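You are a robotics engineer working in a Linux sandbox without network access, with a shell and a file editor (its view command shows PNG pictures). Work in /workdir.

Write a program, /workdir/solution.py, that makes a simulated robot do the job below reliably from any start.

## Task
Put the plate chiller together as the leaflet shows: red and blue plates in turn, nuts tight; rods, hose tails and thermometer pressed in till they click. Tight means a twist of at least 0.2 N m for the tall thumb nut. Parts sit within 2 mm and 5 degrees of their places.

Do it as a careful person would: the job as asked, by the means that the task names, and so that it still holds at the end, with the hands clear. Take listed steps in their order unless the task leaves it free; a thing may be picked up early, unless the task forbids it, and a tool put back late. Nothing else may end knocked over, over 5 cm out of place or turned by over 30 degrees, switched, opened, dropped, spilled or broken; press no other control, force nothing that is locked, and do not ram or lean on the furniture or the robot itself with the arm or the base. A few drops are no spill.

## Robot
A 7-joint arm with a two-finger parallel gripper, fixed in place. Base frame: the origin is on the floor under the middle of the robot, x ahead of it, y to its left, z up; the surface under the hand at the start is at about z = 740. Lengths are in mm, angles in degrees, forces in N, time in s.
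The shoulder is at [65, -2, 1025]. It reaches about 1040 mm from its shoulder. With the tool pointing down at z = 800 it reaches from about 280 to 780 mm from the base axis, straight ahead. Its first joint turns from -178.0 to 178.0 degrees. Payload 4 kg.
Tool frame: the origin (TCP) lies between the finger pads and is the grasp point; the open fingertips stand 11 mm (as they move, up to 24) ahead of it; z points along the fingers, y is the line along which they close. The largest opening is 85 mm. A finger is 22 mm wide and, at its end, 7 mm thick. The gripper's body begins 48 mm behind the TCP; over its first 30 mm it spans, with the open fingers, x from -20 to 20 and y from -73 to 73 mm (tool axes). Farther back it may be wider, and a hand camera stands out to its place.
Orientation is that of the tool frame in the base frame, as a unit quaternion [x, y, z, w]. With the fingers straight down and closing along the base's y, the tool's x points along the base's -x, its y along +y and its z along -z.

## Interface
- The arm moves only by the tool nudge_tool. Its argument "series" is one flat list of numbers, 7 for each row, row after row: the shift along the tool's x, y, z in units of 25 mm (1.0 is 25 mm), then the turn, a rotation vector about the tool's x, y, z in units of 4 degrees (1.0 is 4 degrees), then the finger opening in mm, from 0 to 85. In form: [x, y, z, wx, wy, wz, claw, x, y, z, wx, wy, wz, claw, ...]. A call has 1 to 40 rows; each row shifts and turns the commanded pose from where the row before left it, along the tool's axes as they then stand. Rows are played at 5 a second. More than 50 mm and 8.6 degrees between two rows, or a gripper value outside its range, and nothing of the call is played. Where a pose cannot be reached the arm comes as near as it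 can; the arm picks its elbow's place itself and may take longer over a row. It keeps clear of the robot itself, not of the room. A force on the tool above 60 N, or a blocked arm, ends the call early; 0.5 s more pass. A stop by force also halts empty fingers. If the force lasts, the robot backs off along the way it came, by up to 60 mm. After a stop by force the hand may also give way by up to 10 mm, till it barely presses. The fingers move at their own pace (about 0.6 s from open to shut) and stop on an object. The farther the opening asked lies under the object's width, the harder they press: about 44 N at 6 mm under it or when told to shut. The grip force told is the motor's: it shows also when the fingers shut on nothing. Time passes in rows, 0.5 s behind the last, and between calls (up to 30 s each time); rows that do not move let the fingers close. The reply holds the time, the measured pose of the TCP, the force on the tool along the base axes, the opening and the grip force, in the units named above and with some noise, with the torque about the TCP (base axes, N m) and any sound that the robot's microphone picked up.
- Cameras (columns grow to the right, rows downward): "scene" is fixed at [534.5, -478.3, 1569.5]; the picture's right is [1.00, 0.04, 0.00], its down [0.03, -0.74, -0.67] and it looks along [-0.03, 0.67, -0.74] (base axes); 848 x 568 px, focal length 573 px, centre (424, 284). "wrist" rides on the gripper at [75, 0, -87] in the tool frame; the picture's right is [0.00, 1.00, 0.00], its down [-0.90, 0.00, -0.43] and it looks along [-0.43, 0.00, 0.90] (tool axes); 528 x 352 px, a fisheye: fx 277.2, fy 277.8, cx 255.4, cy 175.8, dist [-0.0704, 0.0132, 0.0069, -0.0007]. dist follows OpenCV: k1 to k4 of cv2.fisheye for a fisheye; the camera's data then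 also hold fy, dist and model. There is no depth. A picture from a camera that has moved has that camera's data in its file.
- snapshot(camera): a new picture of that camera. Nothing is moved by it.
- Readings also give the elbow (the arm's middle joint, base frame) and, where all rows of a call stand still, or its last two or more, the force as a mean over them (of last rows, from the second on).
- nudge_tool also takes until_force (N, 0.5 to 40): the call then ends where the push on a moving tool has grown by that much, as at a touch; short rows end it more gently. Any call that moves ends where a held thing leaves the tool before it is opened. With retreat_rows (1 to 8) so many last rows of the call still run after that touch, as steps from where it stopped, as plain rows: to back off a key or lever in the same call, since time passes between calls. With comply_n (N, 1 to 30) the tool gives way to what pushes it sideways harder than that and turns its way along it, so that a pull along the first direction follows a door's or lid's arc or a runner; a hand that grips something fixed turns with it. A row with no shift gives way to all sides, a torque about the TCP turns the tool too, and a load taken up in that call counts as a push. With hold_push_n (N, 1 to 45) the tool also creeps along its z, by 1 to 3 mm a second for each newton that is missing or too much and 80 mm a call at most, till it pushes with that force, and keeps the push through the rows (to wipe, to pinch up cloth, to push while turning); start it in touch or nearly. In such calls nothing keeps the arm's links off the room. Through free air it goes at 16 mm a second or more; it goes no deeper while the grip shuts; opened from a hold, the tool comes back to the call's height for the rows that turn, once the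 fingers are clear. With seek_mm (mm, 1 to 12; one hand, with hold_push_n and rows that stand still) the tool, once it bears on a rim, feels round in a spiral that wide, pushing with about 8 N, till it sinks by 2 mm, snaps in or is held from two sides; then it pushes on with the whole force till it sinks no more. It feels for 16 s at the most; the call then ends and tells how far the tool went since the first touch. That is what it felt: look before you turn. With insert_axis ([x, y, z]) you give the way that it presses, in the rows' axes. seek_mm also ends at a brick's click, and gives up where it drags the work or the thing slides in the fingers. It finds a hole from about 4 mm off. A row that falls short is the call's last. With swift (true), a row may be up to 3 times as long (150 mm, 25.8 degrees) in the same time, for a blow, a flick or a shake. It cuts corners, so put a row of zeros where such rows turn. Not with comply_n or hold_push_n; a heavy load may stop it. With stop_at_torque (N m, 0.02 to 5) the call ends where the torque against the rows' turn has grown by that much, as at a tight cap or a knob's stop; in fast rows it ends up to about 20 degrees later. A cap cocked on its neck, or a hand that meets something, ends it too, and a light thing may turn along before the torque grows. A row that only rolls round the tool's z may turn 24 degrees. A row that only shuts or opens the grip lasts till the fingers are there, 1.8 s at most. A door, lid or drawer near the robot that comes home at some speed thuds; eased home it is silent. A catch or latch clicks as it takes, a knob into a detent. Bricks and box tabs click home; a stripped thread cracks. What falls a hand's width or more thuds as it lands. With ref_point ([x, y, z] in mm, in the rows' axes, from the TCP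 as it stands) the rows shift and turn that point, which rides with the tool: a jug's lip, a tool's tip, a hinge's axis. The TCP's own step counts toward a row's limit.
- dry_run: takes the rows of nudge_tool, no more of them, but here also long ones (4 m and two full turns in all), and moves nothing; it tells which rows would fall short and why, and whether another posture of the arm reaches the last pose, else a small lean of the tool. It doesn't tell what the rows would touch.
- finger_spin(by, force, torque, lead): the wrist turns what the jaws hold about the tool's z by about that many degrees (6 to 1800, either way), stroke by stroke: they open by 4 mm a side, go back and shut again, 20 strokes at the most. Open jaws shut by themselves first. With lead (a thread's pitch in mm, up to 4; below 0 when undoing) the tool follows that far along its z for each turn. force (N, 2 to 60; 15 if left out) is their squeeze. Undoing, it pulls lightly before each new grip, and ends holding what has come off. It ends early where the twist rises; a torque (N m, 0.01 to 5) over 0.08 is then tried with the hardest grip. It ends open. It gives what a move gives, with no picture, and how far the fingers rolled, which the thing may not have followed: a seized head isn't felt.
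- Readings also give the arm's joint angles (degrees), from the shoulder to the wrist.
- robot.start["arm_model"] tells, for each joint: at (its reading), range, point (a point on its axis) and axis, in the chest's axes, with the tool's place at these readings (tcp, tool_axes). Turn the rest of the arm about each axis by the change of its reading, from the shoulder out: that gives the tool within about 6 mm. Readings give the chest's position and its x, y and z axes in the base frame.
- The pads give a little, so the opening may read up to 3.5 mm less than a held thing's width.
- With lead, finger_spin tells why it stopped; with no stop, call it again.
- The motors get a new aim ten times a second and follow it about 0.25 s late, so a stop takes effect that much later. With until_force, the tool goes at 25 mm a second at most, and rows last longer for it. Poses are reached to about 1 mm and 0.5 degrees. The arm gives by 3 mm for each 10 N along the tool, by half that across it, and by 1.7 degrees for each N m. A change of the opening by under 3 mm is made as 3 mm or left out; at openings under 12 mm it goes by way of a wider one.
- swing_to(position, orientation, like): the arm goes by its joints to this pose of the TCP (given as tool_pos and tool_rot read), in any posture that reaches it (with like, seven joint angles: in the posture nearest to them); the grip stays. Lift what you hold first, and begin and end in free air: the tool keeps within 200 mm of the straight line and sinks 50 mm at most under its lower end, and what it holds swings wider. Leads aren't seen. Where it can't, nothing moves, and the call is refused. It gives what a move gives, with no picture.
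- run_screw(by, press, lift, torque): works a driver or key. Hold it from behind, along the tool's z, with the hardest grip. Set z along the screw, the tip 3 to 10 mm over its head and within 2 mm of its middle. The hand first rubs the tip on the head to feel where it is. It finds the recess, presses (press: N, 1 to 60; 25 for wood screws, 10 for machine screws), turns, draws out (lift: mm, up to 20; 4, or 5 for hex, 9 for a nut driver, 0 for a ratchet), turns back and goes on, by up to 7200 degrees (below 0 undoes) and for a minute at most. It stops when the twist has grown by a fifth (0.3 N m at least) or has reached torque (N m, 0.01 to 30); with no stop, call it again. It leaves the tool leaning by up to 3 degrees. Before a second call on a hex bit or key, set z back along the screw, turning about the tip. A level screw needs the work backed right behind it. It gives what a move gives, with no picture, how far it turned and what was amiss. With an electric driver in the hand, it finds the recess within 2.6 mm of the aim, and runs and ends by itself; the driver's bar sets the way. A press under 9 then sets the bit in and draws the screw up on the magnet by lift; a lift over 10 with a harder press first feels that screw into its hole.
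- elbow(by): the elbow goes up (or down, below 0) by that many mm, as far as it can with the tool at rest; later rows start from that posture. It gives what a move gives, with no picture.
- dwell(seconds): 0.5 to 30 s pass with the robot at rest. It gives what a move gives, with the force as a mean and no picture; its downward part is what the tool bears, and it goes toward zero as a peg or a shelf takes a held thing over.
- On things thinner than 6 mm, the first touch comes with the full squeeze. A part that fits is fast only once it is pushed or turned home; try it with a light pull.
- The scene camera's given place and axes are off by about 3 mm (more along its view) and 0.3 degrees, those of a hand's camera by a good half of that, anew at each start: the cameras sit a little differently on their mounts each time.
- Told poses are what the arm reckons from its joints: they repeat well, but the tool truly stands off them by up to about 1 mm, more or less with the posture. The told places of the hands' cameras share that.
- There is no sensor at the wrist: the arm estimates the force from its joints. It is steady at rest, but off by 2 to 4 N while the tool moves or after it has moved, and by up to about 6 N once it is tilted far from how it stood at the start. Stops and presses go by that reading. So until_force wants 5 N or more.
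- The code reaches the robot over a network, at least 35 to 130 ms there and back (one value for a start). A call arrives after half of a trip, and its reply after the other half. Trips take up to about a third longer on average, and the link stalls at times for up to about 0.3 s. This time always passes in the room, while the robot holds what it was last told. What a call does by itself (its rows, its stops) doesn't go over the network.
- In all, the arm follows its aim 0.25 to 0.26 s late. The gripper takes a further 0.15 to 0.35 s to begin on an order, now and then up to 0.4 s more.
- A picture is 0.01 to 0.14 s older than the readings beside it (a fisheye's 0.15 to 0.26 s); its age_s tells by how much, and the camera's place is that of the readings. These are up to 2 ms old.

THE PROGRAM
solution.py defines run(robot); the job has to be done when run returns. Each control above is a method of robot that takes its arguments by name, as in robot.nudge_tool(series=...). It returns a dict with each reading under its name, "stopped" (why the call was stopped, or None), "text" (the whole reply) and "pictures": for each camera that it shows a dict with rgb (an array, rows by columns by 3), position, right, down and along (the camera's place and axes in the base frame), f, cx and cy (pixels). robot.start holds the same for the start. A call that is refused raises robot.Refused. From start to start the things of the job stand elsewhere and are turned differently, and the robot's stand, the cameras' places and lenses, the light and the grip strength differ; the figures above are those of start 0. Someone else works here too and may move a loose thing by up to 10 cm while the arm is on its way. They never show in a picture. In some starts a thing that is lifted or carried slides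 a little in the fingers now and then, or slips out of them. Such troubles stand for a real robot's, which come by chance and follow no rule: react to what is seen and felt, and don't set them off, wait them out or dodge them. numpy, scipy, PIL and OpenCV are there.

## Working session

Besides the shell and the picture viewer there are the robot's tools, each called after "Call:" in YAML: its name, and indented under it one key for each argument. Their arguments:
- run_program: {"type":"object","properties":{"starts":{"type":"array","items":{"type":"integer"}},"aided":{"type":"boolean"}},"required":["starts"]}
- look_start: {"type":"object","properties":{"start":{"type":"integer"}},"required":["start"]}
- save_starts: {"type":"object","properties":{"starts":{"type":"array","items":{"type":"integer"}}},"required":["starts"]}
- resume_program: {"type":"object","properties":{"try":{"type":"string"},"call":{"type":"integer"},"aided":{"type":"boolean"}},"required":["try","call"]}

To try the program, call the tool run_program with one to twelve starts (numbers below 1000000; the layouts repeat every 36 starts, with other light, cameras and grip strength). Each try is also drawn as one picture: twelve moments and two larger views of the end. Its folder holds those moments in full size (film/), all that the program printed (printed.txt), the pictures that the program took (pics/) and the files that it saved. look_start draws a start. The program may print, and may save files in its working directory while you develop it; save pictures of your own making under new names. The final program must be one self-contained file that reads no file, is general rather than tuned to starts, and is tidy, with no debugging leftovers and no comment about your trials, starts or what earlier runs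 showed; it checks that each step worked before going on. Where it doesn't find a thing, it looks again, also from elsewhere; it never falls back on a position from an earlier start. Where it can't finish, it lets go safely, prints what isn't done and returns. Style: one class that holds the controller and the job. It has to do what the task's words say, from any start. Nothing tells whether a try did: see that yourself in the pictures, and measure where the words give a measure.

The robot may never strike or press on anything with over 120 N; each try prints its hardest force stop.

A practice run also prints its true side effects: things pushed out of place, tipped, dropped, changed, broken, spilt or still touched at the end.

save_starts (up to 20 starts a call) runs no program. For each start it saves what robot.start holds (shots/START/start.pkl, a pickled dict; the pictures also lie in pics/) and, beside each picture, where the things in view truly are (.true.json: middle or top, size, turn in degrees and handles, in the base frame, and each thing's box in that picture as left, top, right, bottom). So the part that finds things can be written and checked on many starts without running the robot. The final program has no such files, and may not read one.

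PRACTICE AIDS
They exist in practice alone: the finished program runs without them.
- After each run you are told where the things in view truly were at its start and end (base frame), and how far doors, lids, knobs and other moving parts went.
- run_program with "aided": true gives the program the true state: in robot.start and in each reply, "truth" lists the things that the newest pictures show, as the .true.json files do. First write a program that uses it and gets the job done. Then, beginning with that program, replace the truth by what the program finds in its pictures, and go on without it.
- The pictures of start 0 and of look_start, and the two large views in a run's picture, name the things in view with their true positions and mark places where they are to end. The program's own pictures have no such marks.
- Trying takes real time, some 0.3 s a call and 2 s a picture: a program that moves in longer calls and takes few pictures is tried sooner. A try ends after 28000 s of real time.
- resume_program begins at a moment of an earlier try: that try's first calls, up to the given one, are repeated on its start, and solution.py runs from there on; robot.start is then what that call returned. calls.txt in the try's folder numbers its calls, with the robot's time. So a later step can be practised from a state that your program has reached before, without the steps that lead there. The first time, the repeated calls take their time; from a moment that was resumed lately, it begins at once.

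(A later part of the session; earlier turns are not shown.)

```bash
cd /workdir; cat dev/src/10_head.py dev/src/20_init.py
```

```text
"""Puts the plate chiller together: rods, gasket plates, pressure plate, nuts, hose tails, thermometer."""
from copy import copy
from functools import lru_cache
from itertools import islice, product
from types import SimpleNamespace

import cv2
import numpy as np
from scipy.ndimage import gaussian_filter, map_coordinates
from scipy.spatial.distance import cdist
from scipy.spatial.transform import Rotation

TABLE = 740.0
UP = np.array([0.0, 0.0, 1.0])
UPPER_ARM, FOREARM, WRIST_TO_TCP = 420.8, 314.4, 309.5
SHORTEST_SPAN, LONGEST_SPAN = 250.0, 726.0
CARRY_HEIGHT = 838.0
CAMERA_AT = np.array([75.0, 0.0, -88.0])
MAST = (-55, 165)

# The kit, in each part's own frame: mm, z up from its lower end. "cover" is the pressure plate,
# "back" a gasket plate that lies upside down, "foot" the sheet on which the leaflet stands.
PLATES, PLATE_WIDTH = ('plate', 'back'), 56
ROD_HOLES = [(-84, 0), (84, 0)]
STUDS = [(-44, -42), (44, 42), (-44, 42), (44, -42)]
SOCKETS = {'red': [(-64, -14.5), (64, 14.5)], 'blue': [(-64, 14.5), (64, -14.5)]}
WIDE_HOLES = [(x, -29.5) for x in (-66, -22, 22, 66)]
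BLOCK_HOLES = {'rod': [(-66, 28.5, 14), (66, 28.5, 14)], 'thermometer': [(x, y, 8) for x, y in [(0, 28.5)] + WIDE_HOLES]}
RACK_PITCH, RACK_TOP = 86.0, TABLE + 14
KIT = [('cover', None, 1), ('base', None, 1), ('block', None, 1), ('plate', 'red', 4), ('plate', 'blue', 4), ('rod', None, 2),
       ('tail', 'red', 2), ('tail', 'blue', 2), ('thermometer', None, 1), ('nut', None, 4)]
PLATE_PITCH, THREAD_PITCH = 4.2, 1.25
# How deep the parts that click go into their holes; a rod's wrong end stays higher than this over its seat.
ENTRY, WRONG_END = {'rod': 11.5, 'tail': 12, 'thermometer': 17.5}, 3.4
# Degrees of one stroke on a nut and till a nut meets the pressure plate; the twist that counts as tight.
STROKE, FREE_RUN, TIGHT = 216, 1400, 0.3
GASKET = [(-44, 26.2), (72, 26.2), (75.5, 23), (75.5, 7), (72, 3.8), (59, 2.5), (56.5, -1), (49, -23), (44, -26.2)]

# Boxes: x, y, half length, half width, bottom, top.
BOXES = {
    'base': [(0, 0, 100, 56, 0, 15)],
    'block': [(0, 0, 82, 48, 0, 26.3)],
    'plate': [(0, 0, 91, 28, 0, 2.3), (0, 0, 76.5, 27.5, 2.3, 4.2)],
    'back': [(0, 0, 91, 28, 0, 4.2)],
    'cover': [(0, 0, 97, 28, 0, 10), (-44, 0, 13, 55, 0, 10), (44, 0, 13, 55, 0, 10)],
    'rack': [(x, 0, 6, 165, 0, 14) for x in (-50, 50)] + [(0, y, 44, 6, 0, 10) for y in (-86, 86)],
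    'leaflet': [(0, 1.5, 213, 1.5, 0, 302)],
    'foot': [(x, 98, 35.5, 100, 0, 1) for x in np.arange(-177.5, 178, 71)],
}
# Round pieces: x, y, bottom, top, radius.
ROUNDS = {
    'base': [(x, y, 15, 83, 4) for x, y in STUDS],
    'cover': [(x, y, 10, 25, 10.5) for x, y in SOCKETS['red'] + SOCKETS['blue']] + [(0, 0, 10, 28, 7)],
    'rod': [(0, 0, 0, 11.5, 3), (0, 0, 11.5, 66, 4), (0, 0, 66, 71, 3.1), (0, 0, 71, 75, 2)],
    'nut': [(0, 0, 0, 17, 7), (0, 0, 17, 27, 12.7)],
    'tail': [(0, 0, 0, 12.5, 5.4), (0, 0, 12.5, 27.8, 8.9), (0, 0, 27.8, 50.8, 6.1)],
    'thermometer': [(0, 0, 0, 19.7, 2.25), (0, 0, 19.7, 29.8, 22.1)],
}
# Holes and painted circles: x, y, z, radius, the shade that is stronger inside.
CIRCLES = {
    'base': [(x, y, 15, 3.2, 'dark') for x, y in ROD_HOLES],
    'block': [(x, y, 26.3, 6.5, 'dark') for x, y in WIDE_HOLES],
    'back': [(x, y, 4.2, 6.5, 'any') for x, y in SOCKETS['red'] + SOCKETS['blue']],
    'cover': ([(x, y, 24, 6.6, 'dark') for x, y in SOCKETS['red'] + SOCKETS['blue']] + [(0, 0, 28, 7, 'any')]
              + [(x, y, 10, 4.9, 'any') for x, y in STUDS + ROD_HOLES]),
    'nut': [(0, 0, 27, 4.2, 'dark'), (0, 0, 0, 4.2, 'dark')],
    'tail': [(0, 0, 50.8, 4, 'dark'), (0, 0, 0, 3.5, 'dark')],
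    'thermometer': [(0, 0, 29.8, 19.9, 'light')],
}
# How a part can lie: the tilt of its z, and the place along z that shows best from above.
RESTS = {
    'base': [(0, 15)], 'block': [(0, 25)], 'cover': [(0, 8)], 'plate': [(0, 3)], 'back': [(0, 4)], 'rod': [(90, 37)],
    'nut': [(0, 27), (72, 18), (90, 18), (180, 17)], 'tail': [(90, 25), (0, 25), (180, 25)],
    'thermometer': [(42.6, 28), (180, 20)],
}
# Least score of the shape seen from above, and least share of its lines, for a part to count as seen.
LEAST_SCORE = {'base': 0.4, 'block': 0.4, 'cover': 0.45, 'plate': 0.2, 'back': 0.4, 'rod': 0.2, 'nut': 0.3, 'tail': 0.5,
               'thermometer': 0.3}
LEAST_MATCH = {'base': 0.35, 'block': 0.35, 'cover': 0.35, 'plate': 0.33, 'back': 0.35, 'rod': 0.31, 'nut': 0.33,
               'tail': 0.33, 'thermometer': 0.33}
# Gripped along its z: the width there, the deepest and the shallowest place for the fingertips, the most slant.
END_GRIPS = {'rod': (8, 39, 51, 0), 'plate': (56, -11.5, 2.5, 0), 'cover': (14, 11.5, 17.5, 16), 'nut': (25.5, 3, 21, 16),
             'tail': (13, 29, 37, 0), 'thermometer': (44, 10, 22, 16)}
# Gripped from aside: the width and the place along z, the best first.
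SIDE_GRIPS = {'rod': [(8, 34), (8, 50), (8, 16)], 'nut': [(25.5, 22), (14, 5)], 'tail': [(18, 21), (13, 42), (12.4, 0)],
              'thermometer': [(44, 23.5)]}
# Tilts at which a part may be set down to be gripped anew, the most helpful first.
SET_DOWN_TILTS = {'rod': (90,), 'nut': (0, 85), 'tail': (0, 90), 'thermometer': (42.6, 70)}
# How far a held part may be from where it is thought: along and about x, y and z.
HOLD_DOUBT = {'rod': (1, 1, 2, 2, 2, 0), 'plate': (1, 1, 3, 1.5, 1.5, 0.5), 'cover': (1, 1, 3, 1, 1, 1.5),
              'nut': (0.3, 0.3, 2, 0, 0, 0), 'tail': (0.3, 0.3, 2, 0, 0, 0), 'thermometer': (2, 2, 3, 1, 1, 0)}
NAMES = {'rod': 'guide rod', 'plate': 'gasket plate', 'back': 'gasket plate', 'cover': 'pressure plate',
         'nut': 'thumb nut', 'tail': 'hose tail'}
SHADES = {'base': 'grey', 'block': 'wood', 'cover': 'grey', 'back': 'grey', 'rod': 'wood', 'nut': 'grey', 'thermometer': 'grey'}
# The shade that gives a lost part away, where it is not the part's colour; the things that show the same shade, and those
# on which a finer test tells the two apart.
TINTS = {'rod': 'wood', 'back': 'grey', 'cover': 'red', 'nut': 'grey', 'thermometer': 'grey'}
ALIKE = {'red': ('cover',), 'blue': ('cover',), 'wood': ('rod',),
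         'grey': ('cover', 'base', 'plate', 'rod', 'nut', 'thermometer')}
SIMILAR = {'red': ('cover',), 'blue': ('cover',), 'grey': ('cover',), 'wood': ('block', 'rack')}
BLIND, PLAIN, SIMILAR_GROUND = 0, 1, 2
# A part before the leaflet shows as a change in the print: up to this height, and by so much of these shades.
PRINT_HEIGHT, PRINT_CHANGE = 90, {'dark': 0.12, 'u': 0.1, 'v': 0.1}


def turn(vector):
    """Rotation matrix of a rotation vector in degrees."""
    return cv2.Rodrigues(np.radians(np.asarray(vector, float)))[0]


def turn_vector(matrix):
    """Rotation vector, in degrees, of a rotation matrix."""
    return np.degrees(Rotation.from_matrix(matrix).as_rotvec())


def turn_between(a, b):
    """The shortest rotation vector from one direction to another."""
    return unit(np.cross(a, b)) * angle_between(a, b)


def lean_of(axes):
    """Rotation vector by which a tool with these axes leans away from pointing straight down."""
    return turn_between(-UP, axes[:, 2])


def yawed(angle):
    return turn([0, 0, angle])


def heading(vector):
    return np.degrees(np.arctan2(vector[1], vector[0]))


def wrap(angle, period=360.0):
    return (angle + period / 2) % period - period / 2


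def unit(vector):
    return vector / (np.linalg.norm(vector, axis=-1, keepdims=True) + 1e-9)


def angle_between(a, b):
    return np.degrees(np.arccos(np.clip(unit(a) @ unit(b), -1, 1)))


def level_distance(a, b):
    return np.hypot(a[0] - b[0], a[1] - b[1])


def facing(yaw, tilt=0.0):
    """Tool axes: fingers down, camera side towards yaw, fingers leaning that way by tilt."""
    return yawed(yaw) @ np.diag([1.0, -1.0, -1.0]) @ turn([0, tilt, 0])


def fingertip(opening):
    """How far the fingertips stand ahead of the TCP."""
    return np.sqrt(57.15 ** 2 - (opening / 2 - 5.5) ** 2) - 32.85


def thing(kind, pos, axes, colour=None):
    return SimpleNamespace(kind=kind, pos=np.array(pos, float), axes=axes, colour=colour, fixed=False, seen=True,
                           stays=False, match=0.0, score=0.0, misses=0, searches=0, screwed=0.0, set_downs=[])


def point_of(part, *local):
    return part.pos + part.axes @ np.array(local, float)


def slant_in(tool, part):
    """The angle, about the line along which the fingers close, from the fingers to the part's z."""
    x, _, z = part.axes[:, 2] @ tool
    return np.degrees(np.arctan2(x, z))


def name_of(kind, colour=None):
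    return ' '.join(filter(None, [colour, NAMES.get(kind, kind)]))


def box_points(low, high, spacing):
    """Points on the faces of a box."""
    grid = np.array(list(product(*(np.linspace(a, b, 2 + int(abs(b - a) / spacing)) for a, b in zip(low, high)))))
    return grid[((grid == grid.min(0)) | (grid == grid.max(0))).any(1)]


def plane(window, height, cell):
    x, y = np.meshgrid(np.arange(window[0], window[2], cell), np.arange(window[1], window[3], cell))
    return np.stack([x, y, np.full_like(x, height)], -1)


def around(place, half):
    return np.r_[place[:2] - half, place[:2] + half]


def circle_points(x, y, z, radius, count):
    angle = np.linspace(0, 2 * np.pi, count, endpoint=False)
    return np.stack([x + radius * np.cos(angle), y + radius * np.sin(angle), np.full(count, float(z))], 1)


@lru_cache(None)
def pieces(kind):
    """Surface points of each convex piece of a part."""
    boxes = [box_points((x - a, y - b, low), (x + a, y + b, high), 12) for x, y, a, b, low, high in BOXES.get(kind, [])]
    return boxes + [np.concatenate([circle_points(x, y, z, r, 16) for z in np.linspace(low, high, 4)])
                    for x, y, low, high, r in ROUNDS.get(kind, [])]


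def surface(part):
    return np.concatenate(pieces(part.kind)) @ part.axes.T + part.pos


def middle(kind):
    points = np.concatenate(pieces(kind))
    return (points.min(0) + points.max(0)) / 2


def centre(part):
    return point_of(part, *middle(part.kind))


def swap_ends(part):
    part.pos, part.axes = point_of(part, *2 * middle(part.kind)), part.axes @ turn([180, 0, 0])


def spaced(finds, order):
    """The finds in that order, without those at the place of an earlier one."""
    result = []
    for find in sorted(finds, key=order):
        if all(level_distance(centre(find), centre(other)) > (50 if find.kind in BOXES else 18) for other in result):
            result.append(find)
    return result


def is_certain(find):
    return find.score > 0.33 or find.score > 0.18 and find.match > 0.45


def resting(kind, place, axes, support, colour=None, anchor=None):
    """A part with its middle (or the anchor on its z) over the place and its lowest point on the support's height."""
    part = thing(kind, np.r_[place[:2], 0] - axes @ (middle(kind) if anchor is None else anchor * UP), axes, colour)
    part.pos[2] += support - surface(part)[:, 2].min()
    return part


def at_rest(part):
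    """The pose that a part takes when it is let go just over the table."""
    tilt = angle_between(part.axes[:, 2], UP)
    change = min((rest - tilt for rest, _ in RESTS[part.kind]), key=abs)
    return resting(part.kind, centre(part), turn(change * unit(np.cross(UP, part.axes[:, 2]))) @ part.axes, TABLE, part.colour)


def gap(points, part):
    """Distance of each point from the part, below zero inside it."""
    x, y, z = np.moveaxis((points - part.pos) @ part.axes, -1, 0)
    result = np.full(x.shape, np.inf)
    for cx, cy, a, b, low, high in BOXES.get(part.kind, []):
        result = np.minimum(result, np.maximum.reduce([abs(x - cx) - a, abs(y - cy) - b, low - z, z - high]))
    for cx, cy, low, high, r in ROUNDS.get(part.kind, []):
        result = np.minimum(result, np.maximum.reduce([np.hypot(x - cx, y - cy) - r, low - z, z - high]))
    return result


@lru_cache(None)
def hand_pieces(opening):
    """Surface points of fingers, links, body, camera and wrist in the tool frame."""
    side, tip = opening / 2, fingertip(opening)
    links = [(11, 3.6, (side + 3.6, tip - 3.6), (side + 3.6, tip - 34)),
             (13.5, 6.5, (side + 9, tip - 40), (side + 25.5, tip - 51)),
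             (19.5, 6, (side + 7.5, tip - 44.5), (13.2, -77.5)),
             (12, 6, (side + 25.5, tip - 51), (60, -65 - 0.28 * opening))]
    result = []
    for (width, radius, start, end), sign in product(links, (-1, 1)):
        span = np.subtract(end, start)
        bar = box_points((-width, -radius, -radius), (width, np.linalg.norm(span) + radius, radius), 7)
        result.append((bar @ turn([heading(span), 0, 0]).T + [0, *start]) * [1, sign, 1])
    body = [((-30, -38, -80), (30, 38, -63)), ((-38, -40, -150), (38, 40, -80)), ((-56, -20, -122), (-38, 20, -80)),
            ((-45, -45, -320), (70, 45, -150))]
    camera = box_points((-30, -17, -32), (15, 17, 0), 15) @ turn([0, -25.5, 0]).T + CAMERA_AT
    return result + [box_points(low, high, 18) for low, high in body] + [camera]


def hand_points(pos, axes, opening):
    return np.concatenate(hand_pieces(round(opening))) @ axes.T + pos


def pinch(points):
    """Width and middle of what lies between the pads, of points given from the fingertips; and how unsafe that hold is."""
    between, about = (points[(abs(points[:, 0]) < 11 + rim) & (points[:, 2] < rim - 2)] for rim in (0, 4))
    if len(between) < 7:
        return 0, 0, np.inf
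    low, high = between[:, 1].min(), between[:, 1].max()
    touches = [between[abs(between[:, 1] - side) < 0.7].mean(0) for side in (low, high)]
    skew = angle_between(touches[1] - touches[0], np.array([0, 1, 0]))
    return high - low, (low + high) / 2, skew / 3 + 2 * min(np.ptp(about[:, 1]) - high + low, 3)


def camera_pose(view, mount):
    """The camera's place and axes: as told, put right by how it really sits on its mount."""
    return view.eye + view.lens @ mount[:3], view.lens @ turn(mount[3:])


def project(view, mount, points):
    """Pixel (column, row) of each point in a picture of the wrist's fisheye."""
    eye, axes = camera_pose(view, mount)
    x, y, z = np.moveaxis((points - eye) @ axes, -1, 0)
    radius = np.hypot(x, y) + 1e-9
    angle = np.arctan2(radius, z)
    bent = angle * np.polyval([*view.dist[::-1], 1], np.minimum(angle, 1.2) ** 2) / radius
    return np.stack([view.cx + view.fx * bent * x, view.cy + view.fy * bent * y], -1)


def rays(view, mount):
    """The direction in which each pixel of a picture of the wrist's fisheye looks."""
    rows, columns = np.indices(view.free.shape)
    flat, angles = np.dstack([(columns - view.cx) / view.fx, (rows - view.cy) / view.fy]), np.linspace(0, 1.2, 50)
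    angle = np.interp(np.linalg.norm(flat, axis=-1), angles * np.polyval([*view.dist[::-1], 1], angles ** 2), angles)
    return np.dstack([unit(flat) * np.sin(angle)[..., None], np.cos(angle)]) @ camera_pose(view, mount)[1].T


def sample(image, pixels, outside=0.0):
    return map_coordinates(image, [pixels[..., 1], pixels[..., 0]], order=1, cval=outside)


def shades(rgb, table):
    """How much each pixel looks like each material, judged against the table's colour."""
< truncated lines 325-393 >
... outline(part, UP)])[::2]
    elif kind == 'cover':
        inside = np.concatenate([circle_points(x, y, z, 9, 16) for x, y in SOCKETS['red'] for z in (18, 24)])
    else:
        inside = cloud[gap(cloud, part) < 0]
    away = cdist(cloud, inside).min(1) if kind in BOXES else gap(cloud, part) + 3
    beside = cloud[(away > 6) & (away < 11)]
    return [points - middle(kind) for points in (inside[:90], beside[:90], body[::1 + len(body) // 90])]


def stencil(part, cell):
    """Weights, seen from above, that score a shade inside the part's footprint against the rim around it."""
    half = int((np.abs(surface(part)[:, :2]).max() + 14) / cell)

    def drawn(points):
        return np.int32(np.round(16 * ((points @ part.axes.T + part.pos)[:, :2] / cell + half)))

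    inside = np.zeros((2 * half + 1,) * 2, np.uint8)
    if part.kind == 'plate':
        for points, *_ in outline(part, part.pos + UP):
            cv2.polylines(inside, [drawn(points)], False, 1, max(1, round(4 / cell)), shift=4)
    else:
        for points in pieces(part.kind)[part.kind == 'thermometer':]:
            cv2.fillConvexPoly(inside, cv2.convexHull(drawn(points)), 1, shift=4)
    away = cv2.distanceTransform(1 - inside, cv2.DIST_L2, 3) * cell
    rim = (away > 2.5) & (away < 10)
    return np.float32(inside / inside.sum() - rim / rim.sum())


class ChillerAssembly:
    """The controller and the job. A step that goes amiss raises RuntimeError and is then tried again."""

    def __init__(self, robot):
        self.robot = robot
        points = robot.start['arm_model']['point']
        self.shoulder = np.array(robot.start['chest position']) + [*points[0][:2], points[1][2]]
        self.mount = np.zeros(6)
        self.table_colour = self.table_outline = self.table_axis = self.table_sector = None
        self.parts = []
        self.leaflet = self.foot = self.first_print = None
        self.base = self.block = self.cover = self.seat = None
        self.held = self.held_at = self.held_axes = self.first_hold = None
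        self.clicked = False
        self.failed_grips, self.idle_twists = [], []
        self.read(robot.start)
        self.aim, self.aim_axes, self.claw = self.pos, self.axes, 85.0

    # ---- Moving

    def read(self, reply):
        self.reply = reply
        self.pos = np.array(reply['tool_pos'], float)
        self.axes = Rotation.from_quat(reply['tool_rot']).as_matrix()
        self.joints = np.array(reply['joint angles'], float)
        self.opening = reply['opening']
        self.stopped = reply.get('stopped')
        self.clicked |= any(line.startswith('heard') and ('snap' in line or 'click' in line)
                            for line in reply.get('text', '').splitlines())
        if self.held is not None:
            self.held.pos, self.held.axes = self.pos + self.axes @ self.held_at, self.axes @ self.held_axes

    def hold(self, part):
        """Notes how the part sits in the hand."""
        self.held, self.held_at, self.held_axes = part, (part.pos - self.pos) @ self.axes, self.axes.T @ part.axes

    def send(self, rows, **options):
        """Plays the rows; tells whether they ran to their end."""
        before = self.opening
        for first in range(0, len(rows), 40):
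            self.read(self.robot.nudge_tool(series=[float(v) for row in rows[first:first + 40] for v in row], **options))
            if self.held is not None and ('left the tool' in (self.stopped or '') or self.opening < 0.6 * before):
                lost, self.held = self.held, None
                lost.seen = False
                self.aim, self.aim_axes = self.pos, self.axes
                raise RuntimeError(f'the {name_of(lost.kind, lost.colour)} slipped out of the fingers')
            if self.stopped:
                return False
        return True

    def glide(self, poses, step=40.0, **options):
        """Goes through the poses in straight lines; tells whether it got to the last one unstopped."""
        rows, pos, axes = [], self.aim, self.aim_axes
        for next_pos, next_axes in poses:
            shift, twist = next_pos - pos, turn_vector(axes.T @ next_axes)
            count = int(max(1, np.ceil(np.linalg.norm(shift) / step), np.ceil(np.linalg.norm(twist) / 8)))
            rows += [[*(shift @ axes @ turn(twist * i / count)) / count / 25, *twist / count / 4, self.claw]
                     for i in range(count)]
            pos, axes = next_pos, next_axes
        if self.send(rows, **options):
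            self.aim, self.aim_axes = pos, axes
            if np.linalg.norm(self.pos - pos) < 4 and np.linalg.norm(turn_vector(self.axes.T @ axes)) < 1.5:
                return True
        elif len(poses) == 1 and 'line' in self.reply['text']:
            way = unit(pos - self.aim)
            self.aim = self.aim + way * ((self.pos - self.aim) @ way)
            return False
        self.aim, self.aim_axes = self.pos, self.axes
        return False

    def move(self, pos, axes=None, step=30.0):
        """Goes straight to a pose in free air; after a push it takes more than one go."""
        pose = np.array(pos, float), self.aim_axes if axes is None else axes
        for _ in range(4):
            if self.glide([pose], step):
                return
            if self.stopped:
                break
        raise RuntimeError('the hand did not get where it was sent')

    def feel(self, pos, force=7.0, step=5.0, axes=None):
        """Goes straight towards a place, but no farther than a touch; tells how far it stayed from it."""
        way = unit(pos - self.aim)
        self.glide([(pos, self.aim_axes if axes is None else axes)], step, until_force=force)
        return (pos - self.pos) @ way

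    def press(self, force, rows=8, **options):
        self.send([[0] * 6 + [self.claw]] * rows, hold_push_n=force, **options)
        self.aim, self.aim_axes = self.pos, self.axes

    def roll(self, angle, **options):
        """Turns the tool about its z, clockwise seen from behind; tells whether it got all the way."""
        count = int(max(1, np.ceil(abs(angle) / 24)))
        ran = self.send([[0, 0, 0, 0, 0, angle / count / 4, self.claw]] * count, **options)
        self.aim_axes = self.aim_axes @ turn([0, 0, angle])
        if options or np.linalg.norm(turn_vector(self.axes.T @ self.aim_axes)) > 4:
            self.aim, self.aim_axes = self.pos, self.axes
        return ran

    def jaws(self, opening):
        self.held, self.claw = None, float(np.clip(opening, 0, 85))
        self.send([[0] * 6 + [self.claw]] * 2)

    def posture(self, pos, axes):
        """Joint angles that reach the pose with the elbow up and some room to spare, or None."""
        wrist = pos - WRIST_TO_TCP * axes[:, 2] - self.shoulder
        span = np.linalg.norm(wrist)
        if not SHORTEST_SPAN <= span <= LONGEST_SPAN:
            return None
        bend = np.degrees(np.arccos((span ** 2 - UPPER_ARM ** 2 - FOREARM ** 2) / (2 * UPPER_ARM * FOREARM)))
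        lean = angle_between(wrist, UP) - np.degrees(np.arccos((span ** 2 + UPPER_ARM ** 2 - FOREARM ** 2)
                                                               / (2 * UPPER_ARM * span)))
        hand = (yawed(heading(wrist)) @ turn([0, lean + bend, 0])).T @ axes
        joints = np.array([heading(wrist), lean, 0, bend, -heading(hand[:, 2]), angle_between(hand[:, 2], UP),
                           heading(hand[2])])
        if abs(joints[4]) > 90 and joints[5] < 35:
            joints[4:] = wrap(joints[4] + 180), -joints[5], wrap(joints[6] + 180)
        return joints if abs(joints[4]) < 140 and joints[5] < 112 and abs(joints[6]) < 155 else None

    def workable(self, pos, axes):
        """The posture for a pose to work in, or None: off the robot's mast and the table's ends, where walls may stand."""
        spots = pos[:2] + np.array([[0, 0, -WRIST_TO_TCP - 65], CAMERA_AT, [0, 0, 0]]) @ axes[:2].T
        along, table = spots @ self.table_axis, self.table_outline @ self.table_axis
        inside = np.minimum(along - table.min(), table.max() - along) > [45, 35, 20]
        return self.posture(pos, axes) if inside.all() and level_distance(spots[0], MAST) > 150 else None

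    def within_reach(self, pos, axes):
        """The nearest place on the same level that the arm's length allows."""
        wrist = pos - WRIST_TO_TCP * axes[:, 2] - self.shoulder
        out = np.hypot(*wrist[:2])
        nearest, farthest = (np.sqrt(max(span ** 2 - wrist[2] ** 2, 0)) for span in (SHORTEST_SPAN + 1, LONGEST_SPAN - 1))
        return pos + unit(wrist * [1, 1, 0]) * (np.clip(out, nearest, farthest) - out)

    def eased(self, pos, axes):
        """The pose, drawn into reach and set more upright as far as the wrist needs."""
        for share in np.linspace(0, 1, 11):
            tool = turn(-share * lean_of(axes)) @ axes
            if self.posture(self.within_reach(pos, tool), tool) is not None:
                return self.within_reach(pos, tool), tool
        return self.within_reach(pos, axes), axes

    def rise(self, height=CARRY_HEIGHT + 25):
        self.move(*self.eased(np.r_[self.aim[:2], max(self.aim[2], height)], self.aim_axes), step=20)

    def room(self, pos, axes, opening, load=None, ignore=()):
        """The least gap from the hand, and a load given in the tool frame, to the things; below 0 at the table."""
        points = hand_points(pos, axes, opening)
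        if points[:, 2].min() < TABLE + 1.2:
            return -1.0
        if load is not None:
            points = np.r_[points, load @ axes.T + pos]
        least = 100.0
        low = points[points[:, 2] < TABLE + 140]
        for part in self.parts:
            if part is self.held or any(part is other for other in ignore):
                continue
            if part is self.leaflet:
                least = min(least, gap(points, part).min() - 8)
            elif len(low) and level_distance(part.pos, pos) < (450 if part.kind in BOXES else 280):
                least = min(least, gap(low, part).min())
        return least

    def load(self):
        return None if self.held is None else (surface(self.held) - self.pos) @ self.axes

    def route(self, start, end, height, pull):
        """Poses on an arc round the arm's column at that height, drawn in by pull in the middle."""
        def described(pos, axes):
            wrist = pos - WRIST_TO_TCP * axes[:, 2] - self.shoulder
            own = yawed(-heading(wrist)) @ axes
            return np.array([heading(wrist), np.hypot(*wrist[:2]), pos[2], *lean_of(own),
                             heading(turn(-lean_of(own)) @ own[:, 0])])

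        first, last = (described(*self.eased(np.r_[pos[:2], max(pos[2], height)], axes)) for pos, axes in (start, end))
        change = last - first
        count = int(max(2, np.linalg.norm(end[0] - start[0]) / 30, pull / 10, abs(change[0]) / 4, abs(change[6]) / 10,
                        np.linalg.norm(change[3:6]) / 7))
        poses = []
        for share in np.linspace(0, 1, count + 1):
            azimuth, out, z, *lean, twist = first + share * change
            axes = yawed(azimuth) @ turn(lean) @ facing(twist)
            pos = self.shoulder + yawed(azimuth) @ [out - pull * np.sin(np.pi * share), 0, 0] + WRIST_TO_TCP * axes[:, 2]
            poses.append(self.eased(np.r_[pos[:2], z], axes))
        return poses

    def travel(self, pos, axes, claw=None, floor=CARRY_HEIGHT):
        """Up, round the column and down to a pose, with hand and load over the floor's height and clear of things."""
        if self.joints[1] < -30 or abs(self.joints[2]) > 25 or abs(self.joints[4]) > 110:
            raised = self.eased(np.r_[self.aim[:2], max(self.aim[2], TABLE + 160)], self.aim_axes)
            self.glide([raised], 20)
            self.swing(*raised)
        start, load = (self.aim, self.aim_axes), self.load()
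        wide = self.opening if claw is None else max(self.opening, claw)
        body = np.concatenate(hand_pieces(round(wide)) + ([] if load is None else [load]))
        lowest = floor - min((body @ tool.T)[:, 2].min() for tool in (self.aim_axes, axes))
        for rise, pull in sorted(product(range(0, 300, 20), (0, 60, 120)), key=sum):
            poses = self.route(start, (pos, axes), lowest + rise, pull)
            ends = min(self.room(*poses[0], wide, load), self.room(*poses[-1], wide, load))
            if all(self.room(*pose, wide, load) >= min(14, max(ends - 2, 4)) for pose in poses):
                break
        else:
            raise RuntimeError('there is no free way for the hand')
        if np.linalg.norm(poses[0][0] - self.aim) > 1 and claw is not None and claw != self.claw:
            self.move(*poses.pop(0))
        self.claw = self.claw if claw is None else float(np.clip(claw, 0, 85))
        poses += [(pos, axes)] * (1 + (np.linalg.norm(poses[-1][0] - pos) > 1))
        if not self.glide(poses):
            if self.stopped:
                raise RuntimeError('the hand met something on its way')
            above = self.eased(np.r_[pos[:2], max(pos[2], lowest + rise + 60)], axes)
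            self.glide([self.eased(np.r_[self.aim[:2], max(self.aim[2], above[0][2])], self.aim_axes)])
            self.swing(*above)
            self.move(pos, axes)

    def tool_at(self, joints):
        upper = yawed(joints[0]) @ turn([0, joints[1], 0])
        fore = upper @ yawed(-joints[2]) @ turn([0, joints[3], 0])
        axes = fore @ yawed(-joints[4]) @ turn([0, joints[5], 0]) @ yawed(180 - joints[6])
        return self.shoulder + UPPER_ARM * upper[:, 2] + FOREARM * fore[:, 2] + WRIST_TO_TCP * axes[:, 2], axes

    def swing_once(self, pos, axes, joints):
        """Goes to a pose by the joints, into the posture nearest to these; tells whether the robot took the order."""
        try:
            self.read(self.robot.swing_to(position=pos.tolist(), like=joints.tolist(),
                                          orientation=Rotation.from_matrix(axes).as_quat().tolist()))
        except self.robot.Refused:
            return False
        self.aim, self.aim_axes = (self.pos, self.axes) if self.stopped else (pos, axes)
        return True

    def swing(self, pos, axes):
        """Goes to a pose with the elbow up: in one swing, or else in short ones with the upper arm raised on the way."""
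        joints = self.posture(pos, axes)
        if joints is None or self.swing_once(pos, axes, joints):
            return
        shares = np.linspace(0, 1, 5 + int(abs(joints - self.joints).max() / 40))[1:-1]
        for lift in range(10, 90, 10):
            steps = [self.joints + share * (joints - self.joints) - lift * np.eye(7)[1] for share in shares]
            if all(self.room(*self.tool_at(step), 85, self.load()) > 50 and self.tool_at(step)[0][2] > TABLE + 200
                   for step in steps):
                for step in steps:
                    self.swing_once(*self.tool_at(step), step)
                self.swing_once(pos, axes, joints)
                return
```

```bash
cd /workdir; cp -r dev/src dev/src_027; sed -n 322,396p dev/src/10_head.py
```

```text
def shades(rgb, table):
    """How much each pixel looks like each material, judged against the table's colour."""
    tone = np.log(cv2.GaussianBlur(rgb.astype(np.float32), (0, 0), 0.7) + 8)
    u, v = tone[..., 0] - tone[..., 1] - table[0], tone[..., 2] - tone[..., 1] - table[1]
    solid = np.clip((np.hypot(u, v) - 0.03) / 0.11, 0, 1)
    maps = {'red': (u + 1.2 * np.minimum(v - 0.1, 0) - 0.22) / 0.4, 'blue': (v - u - 0.1) / 0.4,
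            'wood': np.minimum(-0.02 - v, u - 0.1) / 0.1, 'brass': np.minimum(-0.2 - v, 0.3 - abs(u - 0.35)) / 0.15,
            'table': 1 - solid, 'grey': np.minimum(solid, 2 - np.hypot(u - 0.14, v - 0.13) / 0.09)}
    maps = {name: np.clip(value, 0, 1).astype(np.float32) for name, value in maps.items()}
    light = np.exp(tone.mean(-1) - table[2])
    maps.update(light=light, dark=-light, redness=np.float32(u + np.minimum(v, 0)), blueness=np.float32(v - u),
                u=np.float32(u), v=np.float32(v))
    return maps


def outline(part, eye):
    """The part's lines that face the eye, in its own frame: points, directions, shade and whether it is a cord."""
    eye = (eye - part.pos) @ part.axes
    lines = []

    def straight(a, b, shade='any', cord=False):
        a, b = np.array(a, float), np.array(b, float)
        count = int(np.clip(np.linalg.norm(b - a) / 3, 2, 24))
        lines.append((a + np.outer((np.arange(count) + 0.5) / count, b - a), np.tile(unit(b - a), (count, 1)), shade, cord))

    def ring(x, y, z, radius, shade='any', cord=False):
        points = circle_points(x, y, z, radius, int(np.clip(2.5 * radius, 16, 40)))
        lines.append((points, np.cross(UP, points - [x, y, z]) / radius * np.sign(eye[2] - z), shade, cord))

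    if part.kind == 'plate':
        side = 1 if part.colour == 'red' else -1
        loop = [(turned * x, turned * side * y, 3.5) for turned in (1, -1) for x, y in GASKET]
        for a, b in zip(loop, np.roll(loop, -1, 0)):
            straight(a, b, part.colour + 'ness', True)
        for x in (-1, 1):
            ring(64 * x, -14.5 * x * side, 3.5, 9, part.colour + 'ness', True)
    elif part.kind == 'leaflet':
        corners = [(-213, 0, 200), (-213, 0, 0), (213, 0, 0), (213, 0, 200)]
        for a, b in zip(corners, corners[1:]):
            straight(a, b)
    else:
        for x, y, a, b, low, high in BOXES.get(part.kind, []):
            corners = np.array([(x - a, y - b), (x + a, y - b), (x + a, y + b), (x - a, y + b)], float)
            for start, end in zip(corners, np.roll(corners, -1, 0)):
                near = (eye[:2] - start) @ [end[1] - start[1], start[0] - end[0]] > 0
                z = low if near and part.kind != 'base' else high
                straight((*start, z), (*end, z))
                outer = gap(lines[-1][0] * [1, 1, 0] + (low + high) / 2 * UP, thing(part.kind, 0, np.eye(3))) > -0.1
                lines[-1] = (lines[-1][0][outer], lines[-1][1][outer], 'any', False)
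    for x, y, low, high, radius in ROUNDS.get(part.kind, []) if part.kind != 'cover' else []:
        spread = np.degrees(np.arccos(min(1, radius / level_distance(eye, (x, y)))))
        for side in (-spread, spread):
            flank = [x, y, 0] + yawed(heading(eye - [x, y, 0]) + side) @ [radius, 0, 0]
            straight(flank + low * UP, flank + high * UP)
        rims = {'base': [], 'rod': {0, 75} & {low, high}, 'thermometer': {low, high} if low else []}
        for z in rims.get(part.kind, [low, high]):
            ring(x, y, z, radius)
    for circle in CIRCLES.get(part.kind, []):
        ring(*circle)
    return lines


@lru_cache(None)
def probes(kind, colour):
    """Points from a part's middle: where its tint shows, just beside that, and on its surface."""
    part, body = thing(kind, 0, np.eye(3), colour), np.concatenate(pieces(kind))
    cloud = np.random.default_rng(0).uniform(body.min(0) - 10, body.max(0) + 10, (6000, 3))
    if kind == 'back':
        cloud[:, 2] = middle(kind)[2]
    if kind == 'plate':
        inside = np.concatenate([line[0] for line in outline(part, UP)])[::2]
    elif kind == 'cover':
        inside = np.concatenate([circle_points(x, y, z, 9, 16) for x, y in SOCKETS['red'] for z in (18, 24)])
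    else:
```

```bash
cd /workdir; cat dev/src/30_see.py
```

```text
    # ---- Seeing

    def develop(self, picture, pos, axes, opening):
        """A wrist picture with its shades and the pixels that the hand leaves free."""
        rgb = picture['rgb']
        tone = np.log(cv2.GaussianBlur(rgb.astype(np.float32), (0, 0), 1.0) + 8).reshape(-1, 3)
        colour = np.stack([tone[:, 0] - tone[:, 1], tone[:, 2] - tone[:, 1], tone[:, 1]], 1)
        green = (colour[:, 0] < -0.08) & (colour[:, 1] < 0) & (colour[:, 1] > -0.25) & (colour[:, 2] > 4)
        if green.mean() > 0.05 or self.table_colour is None:
            self.table_colour = np.median(colour[green], 0)
        view = SimpleNamespace(eye=np.array(picture['position']), fx=picture['f'], fy=picture['fy'], cx=picture['cx'],
                               cy=picture['cy'], dist=list(picture['dist']), shades=shades(rgb, self.table_colour),
                               lens=np.array([picture['right'], picture['down'], picture['along']]).T)
        rows, columns = np.indices(rgb.shape[:2])
        view.free = np.uint8(np.hypot(columns - view.cx, rows - view.cy) < 0.97 * view.fx)
        self.paint(view, view.free, [points @ axes.T + pos for points in hand_pieces(round(opening))[:9]], 0)
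        return view

    def paint(self, view, image, point_sets, value):
        for points in point_sets:
            hull = cv2.convexHull(np.int32(np.round(project(view, self.mount, points))))
            cv2.fillConvexPoly(image, hull, value)

    def free_pixels(self, view, covering):
        free = view.free.copy()
        for part in covering:
            self.paint(view, free, [points @ part.axes.T + part.pos for points in pieces(part.kind)], 0)
        return cv2.erode(free, np.ones((3, 3), np.uint8)).astype(np.float32)

    def merged(self, views, shade, points, covering=()):
        """A shade at a sheet of points, merged over the views."""
        total, weights = np.zeros(points.shape[:2], np.float32), np.full(points.shape[:2], 1e-9, np.float32)
        for view in views:
            pixels = np.float32(project(view, self.mount, points))
            ray = camera_pose(view, self.mount)[0] - points
            weight = cv2.remap(self.free_pixels(view, covering), pixels, None, cv2.INTER_LINEAR)
            weight *= (400 * ray[..., 2] / (ray ** 2).sum(-1)) ** 3
            total += weight * cv2.remap(view.shades[shade], pixels, None, cv2.INTER_LINEAR)
            weights += weight
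        return total / weights

    def overhead(self, views, shade, height, window, cell, covering=()):
        """A shade on a level plane within the window (x, y, x, y)."""
        return self.merged(views, shade, plane(window, height, cell), covering)

    def measure_lines(self, part, view, reach, covering):
        """Where the picture shows the part's lines: their points, directions across, places that way, clearness."""
        eye = camera_pose(view, self.mount)[0]
        lines = outline(part, eye)
        local = np.concatenate([line[0] for line in lines])
        index = np.concatenate([np.full(len(line[0]), i) for i, line in enumerate(lines)])
        points = local @ part.axes.T + part.pos
        pixels = project(view, self.mount, points)
        along = project(view, self.mount, points + np.concatenate([line[1] for line in lines]) @ part.axes.T) - pixels
        across = unit(along) @ [[0, 1], [-1, 0]]
        sight = points + unit(eye - points) * np.r_[1.5, 3:90:4][:, None, None]
        seen = (sample(self.free_pixels(view, covering), pixels) > 0.9) & (gap(sight, part).min(0) > -0.25)
        for other in self.parts:
            if other is not part and other is not self.held and level_distance(other.pos, part.pos) < 130:
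                seen &= gap(sight, other).min(0) > -1.0
        steps = np.arange(-reach - 0.5, reach + 0.6, 0.5)
        zoom = max(1.0, 190 / np.linalg.norm(eye - centre(part)))
        probes = pixels[:, None] + zoom * steps[:, None] * across[:, None]
        strength = np.zeros(probes.shape[:2])
        for shade, cord in {line[2:] for line in lines}:
            use = seen & np.isin(index, [i for i, line in enumerate(lines) if line[2:] == (shade, cord)])
            side = across[use, None] * (max(1.5, 2.5 * view.fx / np.linalg.norm(eye - part.pos)) if cord else 1.0)

            def rise(name):
                return sample(view.shades[name], probes[use] - side) - sample(view.shades[name], probes[use] + side)

            if cord:
                image = view.shades[shade]
                strength[use] = (2 * sample(image, probes[use]) - sample(image, probes[use] - side)
                                 - sample(image, probes[use] + side))
            elif shade == 'any':
                strength[use] = np.sqrt(rise('light') ** 2 + 4 * rise('u') ** 2 + 4 * rise('v') ** 2)
            else:
                strength[use] = rise(shade)
        inner = strength[:, 1:-1]
        peaks = (inner >= strength[:, :-2]) & (inner > strength[:, 2:])
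        best = np.argmax(peaks * np.sqrt(np.maximum(inner, 0)) * np.exp(-(steps[1:-1] / reach) ** 2), 1) + 1
        rows = np.arange(len(best))
        before, peak, after = (strength[rows, best + i] for i in (-1, 0, 1))
        offset = steps[best] + 0.25 * np.clip((after - before) / (2 * peak - before - after + 1e-9), -1, 1)
        clear = np.clip(peak / 0.15 - 0.2, 0, 1) * peaks[rows, best - 1]
        return local[seen], across[seen] / zoom, (offset + (pixels * across).sum(1) / zoom)[seen], clear[seen]

    def fit(self, part, views, doubt=(5, 5, 0, 0, 0, 5), reach=(5, 3, 2, 2), covering=(), riders=(), calibrate=False):
        """Shifts and turns the part and its riders, each way within its doubt, till their lines lie on the pictures'."""
        scale = np.r_[doubt, np.array([3, 3, 3, 0.3, 0.3, 0.3]) * calibrate]
        group = [(member, member.pos, member.axes) for member in (part, *riders)]
        hub, mount, loose = centre(part), self.mount, np.flatnonzero(scale)

        def shifted(points, change):
            return hub + change[:3] * scale[:3] + (points - hub) @ turn(change[3:6] * scale[3:6]).T

        def misses(change):
            lens = mount + change[6:] * scale[6:]
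            return np.concatenate([(project(view, lens, shifted(points, change)) * across).sum(1) - found
                                   for view, points, across, found, _ in lines])

        change, part.match = np.zeros(12), 0.0
        for pixels in reach:
            lines = [(view, local @ axes.T + pos, *rest) for view, (member, pos, axes) in product(views, group)
                     for local, *rest in [self.measure_lines(member, view, pixels, covering)]]
            clear = np.concatenate([line[4] for line in lines])
            if len(clear) < 12:
                return 0.0
            miss = misses(change)
            slopes = np.stack([(misses(change + 0.01 * np.eye(12)[i]) - miss) / 0.01 for i in loose], 1)
            step = np.zeros(len(loose))
            for _ in range(5):
                weight = 0.4 * clear / (1 + ((miss + slopes @ step) / (0.3 * pixels)) ** 2) ** 2
                step = -np.linalg.solve(slopes.T * weight @ slopes + np.eye(len(loose)),
                                        slopes.T * weight @ miss + change[loose])
            change[loose] += step
            self.mount = mount + change[6:] * scale[6:]
            for member, pos, axes in group:
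                member.pos, member.axes = shifted(pos, change), turn(change[3:6] * scale[3:6]) @ axes
        part.match = float(np.sum(clear * np.exp(-(misses(change) / 0.9) ** 2)) / (len(clear) + 6))
        return part.match

    def views_of(self, place, views, count=3):
        """The nearest views that show the place."""
        showing = [view for view in views if sample(view.free, project(view, self.mount, place[None]))[0]]
        return sorted(showing, key=lambda view: np.linalg.norm(camera_pose(view, self.mount)[0] - place))[:count]

    def candidates(self, kind, colour, views, window, covering, count, rest, support):
        """Places where the part's shade has its shape: score, place, heading."""
        tilt, anchor = rest
        cell = 3.0 if kind in ('base', 'block', 'cover') else 2.0

        def lying(yaw):
            return resting(kind, np.zeros(2), yawed(yaw) @ turn([0, tilt, 0]), support, colour, anchor)

        image = self.overhead(views, SHADES.get(kind, colour), point_of(lying(0), 0, 0, anchor)[2], window, cell, covering)
        best, best_yaw = np.zeros(image.shape, np.float32), np.zeros(image.shape)
        for yaw in range(0, 180, 4) if kind in BOXES else range(0, 360, 20) if tilt % 180 else [0]:
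            score = cv2.filter2D(image, -1, stencil(lying(yaw), cell), borderType=cv2.BORDER_CONSTANT)
            best_yaw[score > best] = yaw
            best = np.maximum(best, score)
        best *= self.on_table(window, cell)
        for _ in range(count):
            _, score, _, (column, row) = cv2.minMaxLoc(best)
            if score > LEAST_SCORE[kind]:
                yield score, window[:2] + cell * np.array([column, row]), best_yaw[row, column]
            cv2.circle(best, (column, row), int((60 if kind in BOXES else 20) / cell), 0, -1)

    def find(self, kind, colour, views, window, count=1, rests=None, support=TABLE, covering=None):
        """Up to so many parts of a kind in the window that are not known yet, best first."""
        covering = self.parts if covering is None else covering
        found = []
        for tilt, anchor in rests or RESTS[kind]:
            round_from_above = kind not in BOXES and not tilt % 180
            turns = 1 if round_from_above else {'block': 2, 'rod': 2, 'tail': 2, 'nut': 8, 'thermometer': 12}.get(kind, 1)
            shifts = {'block': (0, -12, 12), 'rod': (0, -8, 8)}.get(kind, (0,))
            for score, place, yaw in self.candidates(kind, colour, views, window, covering, count + 1, (tilt, anchor), support):
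                near = self.views_of(np.r_[place, support + 15], views)
                trials = [resting(kind, place + shift * yawed(yaw)[:2, 0], yawed(yaw + 360 * i / turns) @ turn([0, tilt, 0]),
                                  support, colour, anchor) for i, shift in product(range(turns), shifts)]
                for part in trials if near else []:
                    if kind == 'thermometer':
                        self.fit(part, near, (5, 5, 0, 0, 0, 15), (8, 5, 3), covering)
                    self.fit(part, near, (4, 4, 0, 0, 0, 0 if round_from_above else 10), covering=covering)
                part = max(trials, key=lambda trial: trial.match)
                part.score = score
                if part.match > LEAST_MATCH[kind] and not self.is_known(part):
                    found.append(part)
        return spaced(found, lambda part: -part.score * part.match)[:count]

    def is_known(self, part):
        return any(other.kind == part.kind and other.colour == part.colour
                   and np.linalg.norm(centre(other) - centre(part)) < 6 for other in self.parts)

    def unexplained(self, view, part):
        """The view with the part's tint only: blind off the table and where a known thing shows that tint too."""
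        tint, layers = TINTS.get(part.kind, part.colour), []
        for other in self.parts[2:]:
            for index, points in enumerate(pieces(other.kind)):
                ground = BLIND if other.kind in ALIKE[tint] or other.colour == tint and other.kind != 'rack' else PLAIN
                if other.kind in SIMILAR[tint] and index < len(BOXES[other.kind]):
                    ground = SIMILAR_GROUND
                layers.append((points @ other.axes.T + other.pos, ground))
        border = np.linspace(self.table_outline, np.roll(self.table_outline, -1, 0), 30, axis=1).reshape(-1, 2)
        pixels = project(view, self.mount, border @ np.eye(2, 3) + TABLE * UP)
        grounds = cv2.erode(cv2.fillPoly(np.zeros_like(view.free), [np.int32(pixels)], PLAIN), np.ones((7, 7)))
        leaflet, noted, change = self.changes_on_leaflet(view)
        grounds[self.free_pixels(view, [self.foot]) == 0] = BLIND
        grounds[leaflet] = np.where(noted, PLAIN, BLIND)[leaflet]
        for points, ground in sorted(layers, key=lambda layer: layer[0][:, 2].max()):
            self.paint(view, grounds, [points], ground)
        similar = cv2.dilate(np.uint8(grounds * view.free == SIMILAR_GROUND), np.ones((5, 5))) > 0
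        shade, light = np.float32(view.shades[tint] * np.where(leaflet, change, 1)), view.shades['light'][similar]
        if similar.any():
            light = light / np.median(light)
            finer = {'grey': (light - 1.2) / 0.4, 'wood': view.shades['brass'][similar] * (light > 0.5)}
            shade[similar] *= np.clip(finer.get(tint, 1), 0, 1)
        return SimpleNamespace(**{**vars(view), 'shades': {'tint': shade, 'all': np.ones_like(shade)},
                                  'free': cv2.erode(view.free * (grounds != BLIND), np.ones((3, 3)))})

    def stands_out(self, part, views):
        """How much more of the unexplained tint there is on the part than beside it."""
        def share(points):
            sheet = (points @ part.axes.T + centre(part))[None]
            tint, seen = (self.merged(views, shade, sheet).mean() for shade in ('tint', 'all'))
            return tint / (0.8 * seen + 0.2)

        inside, beside, _ = probes(part.kind, part.colour)
        return share(inside) - 0.7 * share(beside)

    def blots(self, part, views, window):
        """The places in the window that show most of the unexplained tint."""
        size = np.abs(probes(part.kind, part.colour)[0]).max()
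        image = np.max([gaussian_filter(self.overhead(views, 'tint', TABLE + height, window, 4.0), size / 10)
                        for height in (10, 40, 70)], 0) * self.on_table(window, 4.0)
        least = max(0.4 * image.max(), 0.01)
        for _ in range(3):
            _, score, _, spot = cv2.minMaxLoc(image)
            if score > least:
                yield window[:2] + 4.0 * np.array(spot)
            cv2.circle(image, spot, int(size / 3), 0, -1)

    def hunt(self, part, views, place):
        """Poses near the place, at any height and slant, in which the part covers the tint and is clear of the rest."""
        inside, beside, body = probes(part.kind, part.colour)
        size, cell, random = np.abs(body).max(), 3.0, np.random.default_rng(part.searches)
        grid = np.stack([plane(around(place, 1.4 * size + 20), z, cell) for z in np.arange(TABLE - 6, TABLE + 135, cell)], 2)
        tint = np.stack([self.merged(views, 'tint', grid[:, :, level]) for level in range(grid.shape[2])], 2)
        solid = grid[..., 2] < TABLE - 1
        for other in self.parts:
            if level_distance(other.pos, place) < 2 * size + 200:
                solid |= np.logical_or.accumulate(gap(grid, other)[..., ::-1] < -1.5, 2)[..., ::-1]

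        def mean_at(volume, points):
            index = np.int32(np.round((hubs[..., None, :] + points @ np.swapaxes(axes, -1, -2) - grid[0, 0, 0]) / cell))
            x, y, z = np.moveaxis(np.clip(index, 0, np.array(volume.shape)[[1, 0, 2]] - 1), -1, 0)
            return volume[y, x, z].mean(-1)

        count = 6000
        angles = np.c_[random.uniform(0, 360, count), random.choice([tilt for tilt, _ in RESTS[part.kind]], count),
                       random.uniform(0, 360, count) * random.integers(0, 2, count)]
        axes = Rotation.from_euler('ZYX', angles, degrees=True).as_matrix()[:, None]
        hubs = np.c_[random.normal(place, size / 5 + 3, (count, 2)), TABLE + random.uniform(0, 100, count)][:, None]
        for share, keep in ((0.25, 100), (0.2, 60), (0.15, 40), (0.1, 24), (0.07, 16), (0.05, 10), (0.03, 8), (0.02, 8)):
            soft = gaussian_filter(tint, 0.4 * share * size / cell)
            scores = mean_at(soft, inside) - 0.7 * mean_at(soft, beside) - 2 * soft.max() * mean_at(solid, body)
            best = np.argsort(-scores.max(1))[:keep]
            hubs, axes = (poses[best, scores[best].argmax(1), None] for poses in (hubs, axes))
            steps = random.normal(0, 1, (keep, 40, 6)) * np.linspace(0, 0.6 * share, 40)[:, None]
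            hubs = hubs + steps[..., :3] * (size + 20)
            axes = Rotation.from_rotvec(1.5 * steps[..., 3:].reshape(-1, 3)).as_matrix().reshape(keep, 40, 3, 3) @ axes
        trials = [thing(part.kind, hub - pose @ middle(part.kind), pose, part.colour)
                  for hub, own in zip(hubs[:, 0], axes[:, 0]) for pose in (own, own @ turn([180, 0, 0]))
                  if part.kind not in BOXES or pose[2, 2] > -0.2]
        if part.kind in ('nut', 'thermometer'):
            trials += [self.settled(resting(part.kind, hubs[0, 0], yawed(yaw) @ turn([0, tilt, 0]), TABLE))
                       for tilt in (0, 42, 80, 180) for yaw in (range(0, 360, 30) if tilt % 180 else [0])]
        return trials

    def settled(self, part):
        """The part, raised from the table to where it would come to rest on the things there."""
        points = surface(part) + np.arange(0, 110, 1.5)[:, None, None] * UP
        blocked = np.any([(gap(points, other) < -1).mean(1) > 0.04 for other in self.parts if other is not self.leaflet], 0)
        part.pos = part.pos + 1.5 * np.flatnonzero(np.r_[True, blocked])[-1] * UP
        return part

    def contact(self, part):
        """How far the part would float, and how far be inside other things; an upright one may stand in a hole or round a pin."""
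        points = surface(part)
        near = [other for other in self.parts if level_distance(other.pos, part.pos) < 300]
        gaps = np.min([points[:, 2] - TABLE] + [gap(points, other) for other in near], 0)
        floating = min([gaps.min()] + [gap(surface(other), part).min() for other in near])
        return floating, -np.percentile(gaps, 30 if part.axes[2, 2] > 0.97 else 0)

    def on_table(self, window, cell):
        mask = np.zeros(plane(window, 0, cell).shape[:2], np.uint8)
        cv2.fillConvexPoly(mask, np.int32((self.table_outline - window[:2]) / cell), 1)
        return cv2.dilate(mask, np.ones((7, 7), np.uint8))

    def find_table(self, views):
        window = around(self.shoulder, 1000)
        green = np.uint8(self.overhead(views, 'table', TABLE, window, 5.0) > 0.6)
        green = cv2.morphologyEx(cv2.morphologyEx(green, cv2.MORPH_OPEN, np.ones((3, 3))), cv2.MORPH_CLOSE, np.ones((9, 9)))
        border = max(cv2.findContours(green, cv2.RETR_EXTERNAL, cv2.CHAIN_APPROX_NONE)[0], key=cv2.contourArea)
        self.table_outline = cv2.convexHull(border)[:, 0] * 5.0 + window[:2]
        self.table_axis = unit(max(np.diff(cv2.boxPoints(cv2.minAreaRect(border)), axis=0), key=np.linalg.norm))

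    def table_window(self):
        return np.r_[self.table_outline.min(0) - 30, self.table_outline.max(0) + 30]

    def find_leaflet(self, views):
        """The leaflet, by its lower edge: a long pale strip with the table before it and at both ends."""
        window, cell = self.table_window(), 4.0
        pale = self.overhead(views, 'grey', TABLE + 8, window, cell)
        green = self.overhead(views, 'table', TABLE + 8, window, cell)
        grid = np.stack(np.meshgrid(*[np.arange(-62, 63) * cell] * 2), -1)
        best = (0, None)
        for yaw in range(0, 360, 2):
            x, y = np.moveaxis(grid @ yawed(yaw)[:2, :2], -1, 0)
            strip = (abs(x) < 210) & (y > 2) & (y < 26)
            front = (abs(x) < 210) & (y < -2) & (y > -18)
            ends = (abs(x) > 216) & (abs(x) < 240) & (abs(y) < 20)
            score = (cv2.filter2D(pale, -1, np.float32(strip / strip.sum()))
                     * cv2.filter2D(green, -1, np.float32(front / front.sum() + 0.5 * ends / ends.sum())))
            _, top, _, spot = cv2.minMaxLoc(score)
            if top > best[0]:
                best = top, thing('leaflet', np.r_[window[:2] + cell * np.array(spot), TABLE], yawed(yaw) @ turn([-28.7, 0, 0]))
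        return best[1]

    def note_print(self, views):
        """Sharpens where the leaflet stands, and notes how its lower part looks."""
        self.fit(self.leaflet, self.views_of(self.leaflet.pos, views), (8, 8, 0, 0, 0, 3), (8, 5, 3, 2))
        x, z = np.meshgrid(np.arange(-216, 217), np.arange(-3, PRINT_HEIGHT))
        sheet = np.dstack([x, 0 * x, z]) @ self.leaflet.axes.T + self.leaflet.pos
        self.first_print = {shade: self.merged(views, shade, sheet, self.parts[2:]) for shade in PRINT_CHANGE}

    def changes_on_leaflet(self, view):
        """The pixels that show the leaflet, those that show its noted part, and how much that has changed in each."""
        eye = (camera_pose(view, self.mount)[0] - self.leaflet.pos) @ self.leaflet.axes
        way = rays(view, self.mount) @ self.leaflet.axes
        x, _, z = np.moveaxis(eye - way * eye[1] / np.maximum(way[..., 1:2], 1e-6), -1, 0)
        first = {shade: cv2.remap(image, np.float32(np.dstack([x + 216, z + 3])), None, cv2.INTER_LINEAR)
                 for shade, image in self.first_print.items()}
        noted, change = first['dark'] < -0.02, np.zeros(x.shape)
        for shade, least in PRINT_CHANGE.items() if (noted * view.free).any() else ():
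            now, then = view.shades[shade], np.where(noted, first[shade], view.shades[shade])
            now = now - np.median((now - then)[noted * view.free > 0])
            beyond = np.maximum(now - cv2.dilate(then, np.ones((3, 3))), cv2.erode(then, np.ones((3, 3))) - now)
            change = np.maximum(change, np.clip(beyond / least - 1, 0, 1))
        return (abs(x) < 216) & (abs(z - 151) < 154), noted, change
```

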